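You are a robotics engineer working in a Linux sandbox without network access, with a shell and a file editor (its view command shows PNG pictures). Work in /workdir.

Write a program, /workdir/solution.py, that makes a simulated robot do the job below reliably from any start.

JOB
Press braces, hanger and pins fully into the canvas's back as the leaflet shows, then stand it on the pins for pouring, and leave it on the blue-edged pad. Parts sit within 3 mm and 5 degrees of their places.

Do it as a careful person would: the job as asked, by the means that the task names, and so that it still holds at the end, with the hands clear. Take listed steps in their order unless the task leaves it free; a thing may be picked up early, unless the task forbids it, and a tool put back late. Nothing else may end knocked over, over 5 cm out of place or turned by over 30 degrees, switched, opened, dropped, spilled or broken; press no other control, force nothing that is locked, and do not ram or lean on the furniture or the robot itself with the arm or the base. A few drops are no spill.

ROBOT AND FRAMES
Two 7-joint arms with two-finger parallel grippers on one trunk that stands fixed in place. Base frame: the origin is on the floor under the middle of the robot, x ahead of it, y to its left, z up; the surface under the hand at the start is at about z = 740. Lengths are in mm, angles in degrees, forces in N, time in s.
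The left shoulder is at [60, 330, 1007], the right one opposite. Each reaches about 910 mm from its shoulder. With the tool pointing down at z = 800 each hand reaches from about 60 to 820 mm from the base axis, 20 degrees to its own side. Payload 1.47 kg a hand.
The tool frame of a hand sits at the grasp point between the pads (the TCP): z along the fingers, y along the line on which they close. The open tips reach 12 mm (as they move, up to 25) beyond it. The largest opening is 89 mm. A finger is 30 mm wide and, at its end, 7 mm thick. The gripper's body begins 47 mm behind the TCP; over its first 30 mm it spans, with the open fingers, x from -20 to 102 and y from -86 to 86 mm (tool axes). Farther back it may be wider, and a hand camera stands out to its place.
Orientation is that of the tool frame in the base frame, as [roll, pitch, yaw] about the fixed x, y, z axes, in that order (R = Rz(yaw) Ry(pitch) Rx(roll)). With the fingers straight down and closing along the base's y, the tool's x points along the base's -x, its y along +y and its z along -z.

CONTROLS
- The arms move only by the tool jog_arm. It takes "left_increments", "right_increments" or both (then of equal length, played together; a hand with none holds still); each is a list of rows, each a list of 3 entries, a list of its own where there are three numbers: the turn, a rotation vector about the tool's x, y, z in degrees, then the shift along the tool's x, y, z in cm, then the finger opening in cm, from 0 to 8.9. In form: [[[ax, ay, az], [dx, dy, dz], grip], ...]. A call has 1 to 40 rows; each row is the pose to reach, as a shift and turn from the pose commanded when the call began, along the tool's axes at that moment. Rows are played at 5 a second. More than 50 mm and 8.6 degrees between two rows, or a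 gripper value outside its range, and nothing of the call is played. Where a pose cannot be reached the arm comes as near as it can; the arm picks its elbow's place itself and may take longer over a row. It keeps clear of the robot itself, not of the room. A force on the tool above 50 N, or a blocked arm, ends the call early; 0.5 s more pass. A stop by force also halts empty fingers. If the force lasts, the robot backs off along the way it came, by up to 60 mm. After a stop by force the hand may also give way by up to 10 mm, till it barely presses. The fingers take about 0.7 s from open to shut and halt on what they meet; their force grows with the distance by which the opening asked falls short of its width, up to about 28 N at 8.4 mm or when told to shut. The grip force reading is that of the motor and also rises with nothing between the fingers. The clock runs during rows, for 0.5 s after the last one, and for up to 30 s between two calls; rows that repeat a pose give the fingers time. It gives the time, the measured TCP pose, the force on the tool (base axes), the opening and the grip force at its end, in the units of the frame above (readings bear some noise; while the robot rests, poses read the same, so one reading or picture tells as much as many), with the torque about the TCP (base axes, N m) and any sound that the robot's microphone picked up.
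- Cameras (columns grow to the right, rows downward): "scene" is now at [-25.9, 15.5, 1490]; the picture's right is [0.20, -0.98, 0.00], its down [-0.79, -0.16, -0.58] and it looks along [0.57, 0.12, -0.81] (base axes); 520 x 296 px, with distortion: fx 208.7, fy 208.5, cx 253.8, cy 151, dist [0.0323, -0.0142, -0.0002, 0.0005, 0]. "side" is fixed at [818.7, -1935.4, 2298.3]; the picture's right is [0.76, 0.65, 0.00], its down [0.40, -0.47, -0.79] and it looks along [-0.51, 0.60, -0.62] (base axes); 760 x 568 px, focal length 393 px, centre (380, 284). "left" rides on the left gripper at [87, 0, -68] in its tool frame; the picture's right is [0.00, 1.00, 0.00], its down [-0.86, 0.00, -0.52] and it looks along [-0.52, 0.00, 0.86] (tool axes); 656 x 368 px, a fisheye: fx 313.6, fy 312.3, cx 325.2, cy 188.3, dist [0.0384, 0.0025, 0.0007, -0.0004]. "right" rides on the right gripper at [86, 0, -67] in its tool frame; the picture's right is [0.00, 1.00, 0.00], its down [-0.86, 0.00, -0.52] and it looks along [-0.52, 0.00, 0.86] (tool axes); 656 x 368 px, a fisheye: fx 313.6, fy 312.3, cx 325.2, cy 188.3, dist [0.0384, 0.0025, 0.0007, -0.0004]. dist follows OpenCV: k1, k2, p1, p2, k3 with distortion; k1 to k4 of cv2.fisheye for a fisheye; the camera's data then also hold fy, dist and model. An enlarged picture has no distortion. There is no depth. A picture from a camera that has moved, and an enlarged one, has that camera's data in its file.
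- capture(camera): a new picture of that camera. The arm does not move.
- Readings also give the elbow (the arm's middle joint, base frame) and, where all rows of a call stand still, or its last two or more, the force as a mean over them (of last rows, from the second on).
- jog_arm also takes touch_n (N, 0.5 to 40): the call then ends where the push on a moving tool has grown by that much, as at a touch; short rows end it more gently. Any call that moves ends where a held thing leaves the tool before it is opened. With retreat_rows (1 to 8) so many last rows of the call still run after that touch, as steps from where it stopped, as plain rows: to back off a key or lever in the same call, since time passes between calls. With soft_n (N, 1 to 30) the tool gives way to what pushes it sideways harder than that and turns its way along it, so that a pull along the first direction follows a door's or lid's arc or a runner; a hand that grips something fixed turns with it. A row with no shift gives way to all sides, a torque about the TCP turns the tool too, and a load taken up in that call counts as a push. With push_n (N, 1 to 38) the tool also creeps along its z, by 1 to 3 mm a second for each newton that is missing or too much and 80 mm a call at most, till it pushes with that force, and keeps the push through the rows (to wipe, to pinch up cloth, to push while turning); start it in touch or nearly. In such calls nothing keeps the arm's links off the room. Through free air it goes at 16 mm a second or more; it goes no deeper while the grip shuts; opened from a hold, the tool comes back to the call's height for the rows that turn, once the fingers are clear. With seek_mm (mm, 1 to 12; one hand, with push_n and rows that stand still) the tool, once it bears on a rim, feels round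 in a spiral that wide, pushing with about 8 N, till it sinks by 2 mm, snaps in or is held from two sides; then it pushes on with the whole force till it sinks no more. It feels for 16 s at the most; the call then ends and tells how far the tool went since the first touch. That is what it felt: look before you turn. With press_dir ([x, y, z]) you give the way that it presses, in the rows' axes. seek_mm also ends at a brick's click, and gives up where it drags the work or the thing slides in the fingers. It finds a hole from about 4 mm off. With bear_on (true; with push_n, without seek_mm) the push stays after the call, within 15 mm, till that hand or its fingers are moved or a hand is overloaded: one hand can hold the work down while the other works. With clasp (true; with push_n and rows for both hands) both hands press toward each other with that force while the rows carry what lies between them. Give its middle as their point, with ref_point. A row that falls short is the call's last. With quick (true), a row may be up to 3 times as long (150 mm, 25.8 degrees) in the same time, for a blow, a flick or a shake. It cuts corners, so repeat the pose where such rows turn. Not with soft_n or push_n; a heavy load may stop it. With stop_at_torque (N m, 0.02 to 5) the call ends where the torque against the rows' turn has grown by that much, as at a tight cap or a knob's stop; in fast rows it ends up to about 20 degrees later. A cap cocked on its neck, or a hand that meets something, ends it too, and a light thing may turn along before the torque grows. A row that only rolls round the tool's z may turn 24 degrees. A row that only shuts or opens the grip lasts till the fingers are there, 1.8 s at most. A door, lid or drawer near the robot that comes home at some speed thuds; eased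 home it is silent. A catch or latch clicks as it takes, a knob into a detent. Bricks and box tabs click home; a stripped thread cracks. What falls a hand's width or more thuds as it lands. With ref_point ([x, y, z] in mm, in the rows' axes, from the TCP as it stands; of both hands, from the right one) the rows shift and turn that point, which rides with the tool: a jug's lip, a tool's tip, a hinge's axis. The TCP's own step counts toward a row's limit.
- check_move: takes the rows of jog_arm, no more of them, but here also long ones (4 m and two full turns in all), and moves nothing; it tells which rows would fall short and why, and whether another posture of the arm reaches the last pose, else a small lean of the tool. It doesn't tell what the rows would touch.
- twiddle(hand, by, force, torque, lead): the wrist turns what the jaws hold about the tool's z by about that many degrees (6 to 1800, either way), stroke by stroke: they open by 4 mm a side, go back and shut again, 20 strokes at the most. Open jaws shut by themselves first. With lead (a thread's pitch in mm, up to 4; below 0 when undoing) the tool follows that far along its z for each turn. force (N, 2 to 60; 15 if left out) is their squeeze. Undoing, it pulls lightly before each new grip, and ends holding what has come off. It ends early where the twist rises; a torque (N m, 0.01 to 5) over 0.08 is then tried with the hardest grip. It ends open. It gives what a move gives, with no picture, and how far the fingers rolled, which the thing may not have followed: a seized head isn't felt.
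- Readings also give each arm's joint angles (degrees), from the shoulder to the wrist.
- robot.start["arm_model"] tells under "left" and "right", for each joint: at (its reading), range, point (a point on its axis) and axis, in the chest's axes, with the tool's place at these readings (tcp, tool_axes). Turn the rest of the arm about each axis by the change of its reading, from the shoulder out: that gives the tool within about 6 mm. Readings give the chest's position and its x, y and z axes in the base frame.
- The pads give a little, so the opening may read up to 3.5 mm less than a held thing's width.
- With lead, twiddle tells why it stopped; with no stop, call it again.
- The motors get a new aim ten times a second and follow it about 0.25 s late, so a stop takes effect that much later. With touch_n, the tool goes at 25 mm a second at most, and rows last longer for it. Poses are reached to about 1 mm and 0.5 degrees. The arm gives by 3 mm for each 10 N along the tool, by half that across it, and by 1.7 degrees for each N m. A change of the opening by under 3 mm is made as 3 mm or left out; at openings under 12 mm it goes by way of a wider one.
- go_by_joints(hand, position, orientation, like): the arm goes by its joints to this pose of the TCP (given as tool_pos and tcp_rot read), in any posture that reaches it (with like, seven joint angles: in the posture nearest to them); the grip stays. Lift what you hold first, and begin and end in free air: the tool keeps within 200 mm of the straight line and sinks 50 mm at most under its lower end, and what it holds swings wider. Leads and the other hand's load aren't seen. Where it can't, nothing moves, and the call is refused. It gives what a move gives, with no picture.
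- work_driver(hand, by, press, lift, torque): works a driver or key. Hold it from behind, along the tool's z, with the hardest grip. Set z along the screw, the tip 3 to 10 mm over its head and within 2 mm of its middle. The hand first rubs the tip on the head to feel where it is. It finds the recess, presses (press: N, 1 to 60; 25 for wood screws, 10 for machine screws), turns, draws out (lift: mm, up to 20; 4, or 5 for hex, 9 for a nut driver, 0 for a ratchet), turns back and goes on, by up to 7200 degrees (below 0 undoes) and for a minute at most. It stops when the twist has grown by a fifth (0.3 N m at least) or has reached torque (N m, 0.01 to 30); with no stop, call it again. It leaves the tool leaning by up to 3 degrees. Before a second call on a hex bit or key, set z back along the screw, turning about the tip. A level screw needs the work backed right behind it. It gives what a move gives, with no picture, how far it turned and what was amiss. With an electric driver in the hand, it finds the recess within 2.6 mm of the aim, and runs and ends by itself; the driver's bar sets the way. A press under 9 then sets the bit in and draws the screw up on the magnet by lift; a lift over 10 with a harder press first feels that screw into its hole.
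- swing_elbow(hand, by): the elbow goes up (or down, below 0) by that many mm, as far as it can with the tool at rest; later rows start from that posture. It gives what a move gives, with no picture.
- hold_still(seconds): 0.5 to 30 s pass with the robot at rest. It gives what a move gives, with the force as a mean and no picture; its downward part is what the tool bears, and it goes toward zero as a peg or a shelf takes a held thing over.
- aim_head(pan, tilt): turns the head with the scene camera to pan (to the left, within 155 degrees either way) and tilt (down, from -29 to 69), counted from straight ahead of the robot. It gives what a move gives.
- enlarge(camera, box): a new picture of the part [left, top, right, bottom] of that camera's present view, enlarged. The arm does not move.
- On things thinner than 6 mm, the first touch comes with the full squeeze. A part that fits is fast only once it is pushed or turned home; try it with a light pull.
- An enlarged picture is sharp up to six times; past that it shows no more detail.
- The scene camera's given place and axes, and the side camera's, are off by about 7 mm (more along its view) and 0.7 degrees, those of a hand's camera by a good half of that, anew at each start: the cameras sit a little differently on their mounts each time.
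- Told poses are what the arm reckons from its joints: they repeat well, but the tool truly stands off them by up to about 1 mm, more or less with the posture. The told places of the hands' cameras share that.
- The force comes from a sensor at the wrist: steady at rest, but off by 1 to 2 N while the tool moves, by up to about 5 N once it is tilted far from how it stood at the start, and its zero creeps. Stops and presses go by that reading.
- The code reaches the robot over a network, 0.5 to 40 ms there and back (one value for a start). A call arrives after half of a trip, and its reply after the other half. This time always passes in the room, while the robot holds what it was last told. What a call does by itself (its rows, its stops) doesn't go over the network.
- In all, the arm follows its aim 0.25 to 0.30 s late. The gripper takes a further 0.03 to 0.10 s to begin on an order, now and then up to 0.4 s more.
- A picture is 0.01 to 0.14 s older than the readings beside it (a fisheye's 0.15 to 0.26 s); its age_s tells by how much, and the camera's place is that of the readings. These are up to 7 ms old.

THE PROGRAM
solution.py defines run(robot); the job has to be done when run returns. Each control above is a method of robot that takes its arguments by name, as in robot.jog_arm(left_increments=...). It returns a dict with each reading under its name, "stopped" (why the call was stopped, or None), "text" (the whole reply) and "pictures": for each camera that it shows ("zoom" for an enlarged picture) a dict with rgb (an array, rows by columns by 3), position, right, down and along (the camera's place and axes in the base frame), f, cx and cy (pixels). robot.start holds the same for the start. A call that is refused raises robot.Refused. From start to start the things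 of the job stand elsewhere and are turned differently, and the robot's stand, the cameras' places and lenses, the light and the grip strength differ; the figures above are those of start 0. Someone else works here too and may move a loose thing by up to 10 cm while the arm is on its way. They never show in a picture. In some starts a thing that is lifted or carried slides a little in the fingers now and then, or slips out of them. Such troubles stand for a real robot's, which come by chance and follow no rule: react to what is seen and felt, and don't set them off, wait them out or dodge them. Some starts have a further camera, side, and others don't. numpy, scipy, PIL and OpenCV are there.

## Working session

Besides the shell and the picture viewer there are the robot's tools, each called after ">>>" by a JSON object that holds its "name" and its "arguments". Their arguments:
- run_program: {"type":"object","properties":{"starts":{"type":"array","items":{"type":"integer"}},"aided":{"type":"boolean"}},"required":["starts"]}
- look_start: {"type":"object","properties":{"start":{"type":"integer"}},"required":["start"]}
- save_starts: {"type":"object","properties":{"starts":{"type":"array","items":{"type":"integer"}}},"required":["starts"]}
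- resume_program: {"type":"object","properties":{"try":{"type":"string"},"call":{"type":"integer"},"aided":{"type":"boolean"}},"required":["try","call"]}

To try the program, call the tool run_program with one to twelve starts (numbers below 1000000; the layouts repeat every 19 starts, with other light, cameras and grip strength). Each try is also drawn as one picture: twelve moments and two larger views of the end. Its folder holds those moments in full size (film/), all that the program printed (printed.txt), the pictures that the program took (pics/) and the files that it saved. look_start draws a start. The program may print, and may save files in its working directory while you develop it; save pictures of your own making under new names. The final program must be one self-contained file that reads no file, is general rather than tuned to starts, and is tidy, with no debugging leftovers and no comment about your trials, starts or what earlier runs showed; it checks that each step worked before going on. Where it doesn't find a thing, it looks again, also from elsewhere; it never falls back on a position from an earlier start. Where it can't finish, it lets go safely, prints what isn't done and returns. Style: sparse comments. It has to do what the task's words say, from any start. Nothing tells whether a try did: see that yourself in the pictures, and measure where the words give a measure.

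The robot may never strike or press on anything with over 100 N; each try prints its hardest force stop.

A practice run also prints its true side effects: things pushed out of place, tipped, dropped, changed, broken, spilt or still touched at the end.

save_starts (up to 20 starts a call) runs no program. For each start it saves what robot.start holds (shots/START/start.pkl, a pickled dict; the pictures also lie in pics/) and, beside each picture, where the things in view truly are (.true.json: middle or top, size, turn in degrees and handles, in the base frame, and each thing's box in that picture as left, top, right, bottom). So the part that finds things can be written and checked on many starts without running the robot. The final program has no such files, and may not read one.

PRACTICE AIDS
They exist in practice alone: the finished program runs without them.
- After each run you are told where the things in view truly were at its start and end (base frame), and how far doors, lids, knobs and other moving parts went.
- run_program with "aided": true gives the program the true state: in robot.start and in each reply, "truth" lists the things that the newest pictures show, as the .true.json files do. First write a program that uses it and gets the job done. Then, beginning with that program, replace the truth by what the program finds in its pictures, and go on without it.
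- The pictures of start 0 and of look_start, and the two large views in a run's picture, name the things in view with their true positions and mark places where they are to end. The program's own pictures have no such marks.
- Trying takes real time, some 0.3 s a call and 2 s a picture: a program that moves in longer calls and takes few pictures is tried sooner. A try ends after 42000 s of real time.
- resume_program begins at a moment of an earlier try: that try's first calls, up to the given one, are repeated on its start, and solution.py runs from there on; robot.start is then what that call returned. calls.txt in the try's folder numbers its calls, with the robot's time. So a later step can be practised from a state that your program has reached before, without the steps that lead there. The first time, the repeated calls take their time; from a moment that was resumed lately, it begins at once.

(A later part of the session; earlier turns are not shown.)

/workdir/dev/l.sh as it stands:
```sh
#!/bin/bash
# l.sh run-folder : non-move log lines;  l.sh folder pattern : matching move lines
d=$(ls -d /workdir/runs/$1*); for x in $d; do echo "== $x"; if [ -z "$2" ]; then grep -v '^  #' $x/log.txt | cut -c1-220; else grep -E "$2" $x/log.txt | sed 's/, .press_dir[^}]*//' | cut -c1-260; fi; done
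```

```bash
cd /workdir && grep -n "" runs/027_start0/log.txt | sed -n '/STATE 741/,/call 800/p' | grep -v "pic" | tail -22 | cut -d: -f2- | cut -c1-250; grep -B3 -A3 REFUSED runs/027_start0/log.txt | head -24 | cut -c1-200; echo; sed -n '/^turning/,$p' runs/027_start3/log.txt | cut -c1-170 | sed -n '13,45p'
```

```text
  #776 1016s go_ r [637.6, -9.7, 869.7] [-179.9, 0.0, 179.6] F [0.7, 0.0, -0.2] g 35.50 q [14, 46, 24, 70, -18, 68, -141]   
  #777 1017s jog r [638.6, -9.2, 828.1] [-180.0, 0.1, 180.0] F [0.9, -0.2, 0.1] g 35.50 q [14, 49, 23, 72, -20, 63, -141]   
  #778 1019s jog r [639.1, -8.2, 828.1] [-180.0, 0.1, 180.0] F [0.9, -0.2, 0.0] g 55.60 q [14, 49, 23, 72, -20, 63, -141]   
take_bar <[555.1 148.2 758. ] [ 0. -0. 90.]> 0.91
  #781 1021s jog r [638.4, -9.8, 786.4] [180.0, -0.2, 179.5] F [0.9, -0.2, 0.1] g 55.60 q [14, 52, 22, 73, -20, 59, -140]   
  #782 1022s jog r [638.2, -9.5, 768.0] [180.0, 0.2, 180.0] F [0.6, -0.2, -0.2] g 55.60 q [14, 53, 22, 74, -21, 56, -140] {'touch_n': 6.0}  
  #783 1024s jog r [638.0, -9.0, 768.4] [180.0, 0.1, 179.9] F [0.4, 1.4, 0.5] g 37.60 q [14, 54, 22, 74, -21, 57, -140]   
  #784 1029s jog r [470.5, -8.2, 963.1] [178.0, 84.5, 178.2] F [1.1, -1.1, 5.5] g 37.60 q [50, 5, 9, 142, -114, 69, -30]   
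  #785 1030s jog l [300.3, 499.6, 1006.8] [-179.6, -0.2, 35.0] F [0.5, -1.1, 0.3] g 55.90 q [-25, -37, -8, 143, -5, 74, 5]   
  #786 1031s go_ l [299.7, 499.8, 1040.5] [-179.6, -0.2, 35.0] F [0.6, -1.2, 0.2] g 55.90 q [-27, -37, -6, 137, -4, 80, 4]   
  #787 1034s go_ l [500.5, 150.4, 1088.2] [175.0, 0.1, -90.4] F [0.7, -1.2, 0.5] g 55.90 q [10, 4, 12, 92, 1, 89, -69]   
  #788 1036s jog l [500.6, 149.6, 1088.1] [174.9, 0.1, -90.4] F [0.7, -1.2, 0.3] g 55.90 q [10, 4, 12, 92, 1, 89, -68]   
  #789 1037s jog l [498.4, 149.8, 1056.1] [175.0, 0.1, -90.0] F [0.7, -1.2, 0.2] g 55.90 q [10, 3, 12, 98, 1, 84, -68]   
  #791 1040s jog l [495.5, 150.1, 1018.9] [175.1, -0.4, -90.0] F [0.5, -1.1, 0.4] g 55.90 q [10, 2, 12, 105, 2, 77, -69] {'touch_n': 6.0}  
  #792 1046s jog l [495.4, 150.5, 1019.4] [174.4, -0.4, -89.9] F [1.9, -1.0, 1.6] g 18.40 q [10, 3, 12, 104, 2, 78, -69]   
  #793 1048s jog r [468.5, -8.5, 963.0] [179.1, 85.1, 179.4] F [2.6, -0.3, 3.1] g 55.60 q [50, 5, 9, 142, -115, 70, -30]   
  #794 1050s jog r [408.3, -7.9, 966.2] [-179.7, 84.9, 179.4] F [2.7, -0.5, 3.1] g 55.60 q [55, 1, 15, 147, -104, 75, -32]   
  #796 1052s jog r [405.3, -7.4, 967.7] [-179.8, 84.9, 179.7] F [2.6, -0.2, 3.3] g 55.60 q [55, 0, 15, 147, -104, 75, -32]   
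   REFUSED go_by_joints it found no way there; nothing moved
  #797 1054s jog r [133.1, 65.8, 1137.4] [104.9, 49.1, 132.7] F [1.7, 0.0, 2.8] g 55.60 q [77, -38, 28, 148, -74, 60, -30]   right hand out of reach, approached as far as the arm can: row 9 (row 9: the arm would meet the robot's body; short by 12.0 m
  #799 1056s jog r [133.1, 66.1, 1136.7] [104.9, 49.2, 132.7] F [1.8, 0.0, 2.8] g 55.60 q [77, -37, 28, 148, -74, 60, -30]   right hand out of reach, approached as far as the arm can: row 1 (row 1: the arm would meet the robot's body; short by 39.0 m
TROUBLE standing the canvas on its pins the right hand did not get to its place (out of reach) call 800
  #38 49s jog l [543.9, 223.3, 990.4] [180.0, -26.1, -98.0] F [0.3, -0.1, 0.2] g 88.80 q [5, 6, -4, 109, 28, 71, -108]   
  #40 pic {'camera': 'left', 'box': [118, 0, 536, 368]}
  #41 52s go_ l [476.7, 71.4, 1050.4] [-169.7, -56.0, -75.4] F [0.0, -0.3, 0.1] g 88.80 q [4, -21, 17, 140, 79, 40, -105]   
   REFUSED go_by_joints it found no way there; nothing moved
  #42 55s jog l [385.2, 224.2, 935.0] [179.9, -56.1, -18.1] F [0.2, -0.5, 0.3] g 88.80 q [2, -47, 38, 171, 133, 8, -105]   
  #43 55s jog l [385.1, 224.4, 935.0] [179.9, -56.0, -18.1] F [0.0, -0.3, 0.2] g 88.80 q [2, -47, 38, 171, 133, 8, -105]   
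  #45 pic {'camera': 'left', 'box': [117, 0, 536, 368]}
--
  #564 724s jog r [531.0, -259.5, 870.2] [-179.9, 21.0, 52.4] F [0.8, 0.2, -0.9] g 22.30 q [14, 20, 0, 106, -13, 71, -32]   
  #565 725s go_ r [531.0, -259.2, 940.3] [-179.9, 21.0, 52.4] F [0.9, 0.2, -0.9] g 22.30 q [15, 16, 0, 100, -13, 81, -34]   
  #566 727s go_ r [665.2, -294.9, 916.6] [146.9, 0.1, 56.9] F [1.5, -0.2, 1.3] g 22.30 q [7, 16, 0, 114, -44, 31, -15]   
   REFUSED go_by_joints it found no way there; nothing moved
  #567 728s jog r [611.0, -183.4, 897.0] [143.4, -26.3, 85.4] F [1.3, -0.1, 2.0] g 22.30 q [-29, 16, 37, 137, -31, -13, -41]   
   REFUSED go_by_joints it found no way there; nothing moved
  #568 731s jog r [361.4, -120.3, 939.9] [178.6, -64.1, 91.5] F [0.4, 1.2, 0.2] g 22.30 q [-98, 83, 91, 161, -36, 33, -59]   
  #569 732s jog r [361.4, -119.8, 831.9] [178.7, -63.7, 91.0] F [0.4, 1.0, 0.1] g 22.30 q [-92, 80, 68, 159, -46, 22, -70]   
  #571 pic {'camera': 'right', 'box': [199, 57, 442, 300]}
--
  #793 1048s jog r [468.5, -8.5, 963.0] [179.1, 85.1, 179.4] F [2.6, -0.3, 3.1] g 55.60 q [50, 5, 9, 142, -115, 70, -30]   
  #794 1050s jog r [408.3, -7.9, 966.2] [-179.7, 84.9, 179.4] F [2.7, -0.5, 3.1] g 55.60 q [55, 1, 15, 147, -104, 75, -32]   
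  #796 1052s jog r [405.3, -7.4, 967.7] [-179.8, 84.9, 179.7] F [2.6, -0.2, 3.3] g 55.60 q [55, 0, 15, 147, -104, 75, -32]   
   REFUSED go_by_joints it found no way there; nothing moved
  #797 1054s jog r [133.1, 65.8, 1137.4] [104.9, 49.1, 132.7] F [1.7, 0.0, 2.8] g 55.60 q [77, -38, 28, 148, -74, 60, -30]   right hand out of reach, approached as far as the arm can: row 9 (row 9: th
  #799 1056s jog r [133.1, 66.1, 1136.7] [104.9, 49.2, 132.7] F [1.8, 0.0, 2.8] g 55.60 q [77, -37, 28, 148, -74, 60, -30]   right hand out of reach, approached as far as the arm can: row 1 (row 1: th

  #646 830s jog r [708.2, -89.8, 766.2] [-179.9, 0.2, -89.0] F [-0.7, 0.6, -0.7] g 55.80 q [26, 60, -11, 60, 11, 61, 104] {'touch_n': 6.0}  
  #647 831s jog r [708.1, -90.1, 766.5] [-180.0, 0.1, -89.1] F [-1.6, 1.0, -0.8] g 37.40 q [26, 60, -11, 60, 11, 61, 105]   
  #648 837s jog r [502.4, -94.0, 1001.6] [-95.0, -0.3, -88.5] F [0.3, -0.3, -2.4] g 37.40 q [123, 58, -77, 155, 39, -39, 127]   
  #650 840s jog l [300.4, 500.1, 1007.2] [-179.7, -0.1, 35.0] F [0.1, -0.3, 0.1] g 56.20 q [-23, -37, -9, 142, -6, 74, 6]   
  #651 842s go_ l [492.4, 336.4, 1089.3] [-178.7, 2.8, -25.6] F [0.0, -0.2, 0.1] g 56.20 q [-2, -7, 2, 104, -2, 85, -25]   
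  #652 844s go_ l [527.1, 19.6, 1088.3] [174.8, -0.1, -88.8] F [-0.2, 0.0, 0.1] g 56.20 q [29, 23, 5, 66, 1, 95, -55]   
  #653 845s jog l [526.9, 18.5, 1089.6] [174.8, -0.1, -88.8] F [0.0, 0.0, 0.0] g 56.20 q [29, 23, 5, 66, 1, 96, -55]   
  #654 847s jog l [524.8, 17.2, 1055.2] [175.4, 0.3, -88.8] F [-0.2, 0.2, 0.3] g 56.20 q [29, 21, 5, 75, 1, 88, -55]   
  #656 850s jog l [520.6, 19.1, 1018.3] [175.2, -0.1, -88.8] F [0.1, 0.1, 0.2] g 56.20 q [29, 19, 5, 83, 1, 82, -55] {'touch_n': 6.0}  
  #657 855s jog l [520.5, 19.0, 1018.1] [175.2, -0.2, -88.6] F [0.8, -1.2, 0.7] g 17.90 q [29, 19, 5, 83, 1, 82, -55]   
  #658 857s jog r [502.8, -94.3, 1002.3] [-94.7, -0.1, -88.8] F [-0.5, -0.3, 0.7] g 55.80 q [123, 58, -76, 154, 40, -39, 127]   
  #659 859s jog r [438.4, -96.3, 1008.1] [-95.2, 0.0, -88.7] F [0.2, -0.6, 0.3] g 55.80 q [143, 61, -80, 162, 53, -30, 122]   
crowded route 33.33
  #660 862s go_ r [435.7, -178.7, 826.3] [-151.3, -30.4, -54.7] F [-0.9, 0.7, 0.2] g 55.80 q [119, 25, -72, 163, 42, -17, 57]   
  #661 864s go_ r [386.6, -143.1, 803.1] [-162.6, -17.0, 1.4] F [-1.1, 0.3, -0.4] g 55.80 q [95, -11, -66, 165, 21, -4, 2]   
  #662 866s go_ r [398.9, -127.6, 936.6] [-172.8, -50.2, 60.2] F [-0.9, 0.0, -0.1] g 55.80 q [73, -46, -59, 166, 12, 10, -63]   
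  #663 867s go_ r [434.9, -263.7, 976.4] [-166.8, -37.7, 31.4] F [-0.9, -0.1, 0.3] g 55.80 q [38, -43, -41, 158, 8, 31, -42]   
  #664 868s go_ r [397.1, -399.2, 994.7] [-168.8, -18.9, 1.2] F [-0.8, 0.8, 0.0] g 55.80 q [4, -40, -22, 150, 3, 53, -20]   
  #665 870s go_ r [299.8, -500.0, 1007.3] [-179.8, 0.0, -35.1] F [-1.2, 0.8, -0.9] g 55.80 q [-30, -37, -4, 143, -2, 74, 2]   
  #666 871s jog r [300.3, -499.8, 1007.4] [-179.9, 0.0, -34.9] F [-1.1, 0.6, -0.7] g 55.80 q [-30, -37, -4, 142, -3, 74, 2]   
  #667 874s jog l [671.0, -1.1, 1009.8] [-150.6, 0.2, -90.4] F [0.4, -1.1, -4.5] g 17.90 q [32, 26, 0, 85, -21, 46, -46]   
  #668 876s jog l [671.5, -1.2, 993.9] [-149.3, 0.0, -90.2] F [0.1, -0.7, -2.9] g 17.90 q [33, 26, -1, 88, -23, 42, -44] {'touch_n': 2.5} stopped in row 4 (left hand): th
landed [ 0.19 -0.05 -0.47] [ 0.1 -0.7 -2.9] 17.90
  #669 878s jog l [563.8, -1.4, 918.2] [-122.4, -0.6, -90.1] F [0.3, -1.5, -2.5] g 17.90 q [56, 15, -18, 122, -98, 29, 37]   
  #670 882s jog l [563.7, -1.4, 917.7] [-122.2, -0.5, -90.2] F [0.0, -1.0, -3.0] g 56.60 q [56, 15, -18, 122, -98, 30, 37]   
  #671 885s jog l [515.5, -0.6, 795.3] [-122.0, 0.0, -90.1] F [-0.4, -1.1, -1.9] g 56.20 q [61, 27, -16, 125, -112, 36, 62]   
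  #672 888s jog l [464.4, 0.1, 822.7] [-122.1, 0.0, -90.2] F [0.3, -1.2, -1.4] g 56.20 q [64, 18, -14, 134, -107, 40, 59]   
  #673 889s jog l [464.1, -0.6, 933.1] [-122.1, 0.0, -90.2] F [0.3, -1.2, -1.6] g 56.20 q [64, 1, -13, 136, -92, 41, 36]   
  #674 891s go_ l [544.1, 16.7, 1009.7] [-142.9, -15.7, -58.4] F [0.4, -0.9, -1.0] g 56.20 q [44, 4, -2, 115, -47, 45, 18]   
  #675 892s go_ l [595.6, -6.2, 1114.9] [179.9, -29.1, -32.2] F [0.2, -0.9, 0.1] g 56.20 q [34, 8, -2, 94, 1, 49, 0]   
  #676 893s jog l [595.6, -6.0, 1114.5] [179.7, -29.1, -32.0] F [0.1, -0.4, 0.1] g 56.20 q [34, 8, -2, 94, 1, 49, 0]   
  #677 895s jog l [595.7, -5.4, 1114.5] [-179.9, -29.0, -32.2] F [0.1, -0.6, 0.0] g 88.90 q [34, 8, -2, 94, 0, 49, 0]   
  #679 pic {'camera': 'left', 'box': [103, 0, 549, 368]}
```

```bash
cd /workdir && sed -n '1,/call 41/p' runs/027_start1/log.txt | tail -22 | cut -c1-200; dev/l.sh 027_start2 | sed -n '1,/STATE 296/p' | grep -v '^pin \|back up' | cut -c1-250
```

```text
  #16 22s jog l [461.1, 108.3, 989.3] [-179.8, -26.1, 56.8] F [-0.1, -0.4, -0.1] g 88.90 q [33, -1, 8, 117, -27, 70, 108]   
  #18 pic {'camera': 'left', 'box': [117, 0, 535, 368]}
  #19 25s go_ l [643.3, 201.0, 870.1] [-179.8, -26.1, 72.4] F [-0.3, -0.1, 0.0] g 88.90 q [32, 32, -13, 93, -22, 59, 105]   
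  #20 27s jog l [643.4, 200.9, 829.8] [179.9, -26.1, 72.5] F [-0.2, -0.3, -0.1] g 88.90 q [32, 35, -14, 95, -23, 54, 107]   
  #22 pic {'camera': 'left', 'box': [273, 108, 377, 212]}
  #23 29s jog l [642.4, 202.1, 869.2] [-180.0, -26.0, 72.4] F [0.1, -0.2, -0.4] g 88.90 q [32, 32, -14, 94, -22, 59, 105]   
  #24 30s go_ l [643.0, 201.6, 940.5] [179.9, -26.0, 72.4] F [-0.1, -0.2, 0.1] g 88.90 q [30, 27, -11, 88, -23, 68, 102]   
  #25 32s go_ l [641.9, 192.7, 899.8] [166.1, -24.0, 29.9] F [0.2, -0.9, -0.1] g 88.90 q [22, 15, -8, 121, -12, 18, 52]   
  #26 34s go_ l [576.4, 261.0, 940.9] [179.8, -56.2, -7.4] F [0.3, -0.2, -0.4] g 88.90 q [26, 3, -19, 154, -2, -32, 2]   
  #27 35s jog l [577.1, 260.4, 793.3] [179.6, -56.2, -7.2] F [0.4, -0.3, -0.5] g 88.90 q [21, 37, -15, 147, -4, -59, 11]   
  #29 pic {'camera': 'left', 'box': [275, 108, 379, 212]}
  #30 37s jog l [576.8, 260.2, 869.5] [-179.7, -55.8, -7.7] F [0.2, -0.1, -0.4] g 88.90 q [23, 19, -17, 152, -4, -46, 7]   
  #31 38s go_ l [576.2, 261.0, 940.6] [-179.7, -55.9, -7.7] F [0.4, 0.0, -0.5] g 88.90 q [25, 2, -18, 154, 0, -32, 1]   
  #32 40s go_ l [653.8, 302.6, 892.3] [-164.1, -21.5, -47.1] F [0.0, -0.2, -0.6] g 88.90 q [1, 15, 2, 122, 9, 17, -49]   
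  #33 42s go_ l [653.4, 303.2, 940.8] [179.9, -26.3, -87.5] F [0.2, 0.4, -0.2] g 88.90 q [-22, 27, 19, 89, 19, 67, -100]   
  #34 43s jog l [653.0, 303.6, 828.7] [179.9, -25.8, -87.6] F [0.0, -0.1, -0.4] g 88.90 q [-21, 35, 19, 96, 19, 53, -105]   
  #36 pic {'camera': 'left', 'box': [274, 106, 378, 210]}
  #37 45s jog l [653.7, 303.4, 870.6] [-180.0, -25.7, -87.6] F [0.2, 0.0, -0.9] g 88.90 q [-21, 32, 19, 94, 19, 58, -103]   
  #38 46s go_ l [496.9, 198.3, 990.5] [-179.6, -25.9, -103.1] F [0.0, 0.2, -0.4] g 88.90 q [-2, -2, 6, 117, 28, 70, -109]   
  #39 47s jog l [496.5, 198.1, 989.0] [179.7, -26.1, -103.3] F [0.1, -0.1, -0.2] g 88.90 q [-2, -1, 6, 117, 27, 71, -109]   
  #41 pic {'camera': 'left', 'box': [116, 0, 534, 368]}
TROUBLE finding the parts the left hand cannot reach there call 41
== /workdir/runs/027_start2
pad 0.24 <[490.  25. 740.] [0. 0. 0.]> canvas <[485.2  22.9 758. ] [  0.   -0.  173.8]> leaflet <[725.3  23.6 740. ] [  0.    0.  -88.9]>
canvas 0.70 <[491.9  11.1 758. ] [-0.  -0.  -5.7]> [2, 4]
   -> <[492.3  12.  758. ] [-0.  -0.  -5.6]> [{'centre': [497.0, 17.0, 749.0], 'yaw': -6.0, 'tilt': 0}]
calibration 22 <[-4.8 -2.1  2.8] [-0.1 -0.4  0.1]> <[496.8  17.1 758. ] [-0.  -0.  -5.9]> 22
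canvas 0.67 <[494.2  19.6 758. ] [ 0.   0.  -5.8]> [3, 5]
   -> <[495.3  19.4 758. ] [ 0.   0.  -5.9]> [{'centre': [497.0, 17.0, 749.0], 'yaw': -6.0, 'tilt': 0}]
calibration 24 <[ 1.9  2.5 -3.9] [0.1 0.4 0.1]> <[497.6  16.2 758. ] [ 0.   0.  -5.8]> 24
hangers [([627.0, -289.0, 752.0], 0.65), ([627.0, -289.0, 752.0], 0.64), ([627.0, -289.0, 752.0], 0.63), ([286.0, -242.0, 752.0], 0.33), ([748.0, -143.0, 752.0], 0.32), ([747.0, -155.0, 752.0], 0.3), ([287.0, -278.0, 752
hanger <[ 627.1 -289.3  752. ] [  -0.     0.  -119.4]> <[ 652.2 -326.7  752. ] [   0.     0.  -123.5]> 0.53 [{'centre': [657.0, -341.0, 746.0], 'yaw': -123.0, 'tilt': 90}]
hanger <[ 285.7 -241.9  752. ] [ 0.  -0.  86.2]> <[ 281.3 -268.1  752. ] [ -0.    0.  -89.6]> 0.45 [{'centre': [657.0, -341.0, 746.0], 'yaw': -123.0, 'tilt': 90}]
hangers [([735.0, 158.0, 752.0], 0.5), ([286.0, -40.0, 752.0], 0.37), ([761.0, 127.0, 752.0], 0.36), ([770.0, -44.0, 752.0], 0.34), ([446.0, -82.0, 752.0], 0.32), ([286.0, 89.0, 752.0], 0.32), ([771.0, -44.0, 752.0], 0.2
hanger <[735.2 158.5 752. ] [ -0.    0.  -83.4]> <[751.9 174.3 752. ] [ 0.  -0.  81.8]> 0.44 [{'centre': [657.0, -341.0, 746.0], 'yaw': -123.0, 'tilt': 90}]
hanger <[285.8 -40.3 752. ] [-0.   0.  91.6]> <[280.3 -66.6 752. ] [  0.   -0.  -87.3]> 0.36 [{'centre': [657.0, -341.0, 746.0], 'yaw': -123.0, 'tilt': 90}]
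hangers [([288.0, -453.0, 752.0], 0.43), ([286.0, -502.0, 752.0], 0.35), ([572.0, -628.0, 752.0], 0.35), ([669.0, -628.0, 752.0], 0.31), ([644.0, -628.0, 752.0], 0.3), ([733.0, -628.0, 752.0], 0.29), ([725.0, -628.0, 752
hanger <[ 288.  -453.2  752. ] [-0.   0.  89.9]> <[ 281.4 -426.9  752. ] [ -0.  -0. -90.]> 0.44 [{'centre': [657.0, -341.0, 746.0], 'yaw': -123.0, 'tilt': 90}]
hanger <[ 286.4 -502.4  752. ] [ 0.  -0.  92.6]> <[ 281.6 -475.6  752. ] [ 0.  -0.  92.1]> 0.40 [{'centre': [657.0, -341.0, 746.0], 'yaw': -123.0, 'tilt': 90}]
hangers [([732.0, 198.0, 752.0], 0.48), ([322.0, 328.0, 752.0], 0.41), ([499.0, 366.0, 752.0], 0.37), ([498.0, 390.0, 752.0], 0.35), ([770.0, 183.0, 752.0], 0.34), ([460.0, 336.0, 752.0], 0.27), ([341.0, 209.0, 752.0], 0
hanger <[732.3 197.6 752. ] [ -0.   -0.  -90.4]> <[753.1 226.3 752. ] [   0.     0.  -168.3]> 0.41 [{'centre': [657.0, -341.0, 746.0], 'yaw': -123.0, 'tilt': 90}]
hanger <[322.1 328.5 752. ] [-0.  -0.   2.3]> <[283.6 338.1 752. ] [-0.  -0.  91.7]> 0.41 [{'centre': [657.0, -341.0, 746.0], 'yaw': -123.0, 'tilt': 90}]
TROUBLE finding the parts the hanger was not found call 183
pad 0.24 <[505.  20. 740.] [0. 0. 0.]> canvas <[496.7  17.1 758. ] [  0.   -0.  173.8]> leaflet <[736.9  17.7 740. ] [  0.    0.  -88.9]>
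canvas 0.83 <[496.7  17.1 758. ] [-0.  -0.  -5.8]> [4, 6]
   -> <[496.8  17.2 758. ] [-0.  -0.  -5.8]> [{'centre': [497.0, 17.0, 749.0], 'yaw': -6.0, 'tilt': 0}]
calibration 25 <[-4.9 -2.   2.8] [-0.1 -0.3  0.1]> <[496.8  17.  758. ] [-0.  -0.  -5.8]> 25
canvas 0.80 <[497.2  16.1 758. ] [ 0.   0.  -5.8]> [4, 6]
   -> <[497.4  16.1 758. ] [ 0.   0.  -5.8]> [{'centre': [497.0, 17.0, 749.0], 'yaw': -6.0, 'tilt': 0}]
calibration 25 <[ 1.9  2.4 -3.9] [0.1 0.4 0.1]> <[497.6  16.1 758. ] [ 0.   0.  -5.8]> 25
hangers [([651.0, -338.0, 752.0], 0.65), ([651.0, -338.0, 752.0], 0.65), ([651.0, -338.0, 752.0], 0.65), ([287.0, -233.0, 752.0], 0.37), ([748.0, -144.0, 752.0], 0.31), ([286.0, -260.0, 752.0], 0.3), ([747.0, -156.0, 752
hanger <[ 650.8 -338.2  752. ] [  -0.     0.  -123.8]> <[ 651.  -337.8  752. ] [  -0.     0.  -123.4]> 0.85 [{'centre': [657.0, -341.0, 746.0], 'yaw': -123.0, 'tilt': 90}]
short brace [(np.float64(0.74), [414.0, 320.0, 774.0]), (np.float64(0.0), [408.0, 347.0, 763.0]), (np.float64(0.06), [418.0, 319.0, 763.0]), (np.float64(0.0), [469.0, 351.0, 771.0]), (np.float64(0.74), [414.0, 320.0, 774
   -> <[414.1 319.7 774.3] [0. 0. 1.]> [{'centre': [414.0, 320.0, 765.0], 'yaw': -89.0, 'tilt': 0}]
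long brace [(np.float64(0.0), [414.0, 375.0, 763.0]), (np.float64(0.0), [514.0, 252.0, 773.0]), (np.float64(0.0), [493.0, 252.0, 774.0]), (np.float64(0.0), [447.0, 319.0, 765.0]), (np.float64(0.05), [505.0, 227.0, 772.0]
long brace [(np.float64(0.94), [413.0, 375.0, 769.0]), (np.float64(0.0), [483.0, 253.0, 773.0]), (np.float64(0.0), [508.0, 263.0, 800.0]), (np.float64(0.0), [452.0, 319.0, 766.0]), (np.float64(0.94), [413.0, 375.0, 769.0
   -> <[413.5 375.  769. ] [-0.  0.  1.]> [{'centre': [413.0, 376.0, 765.0], 'yaw': 1.0, 'tilt': 0}]
STATE 296 1 clock 388.30
```

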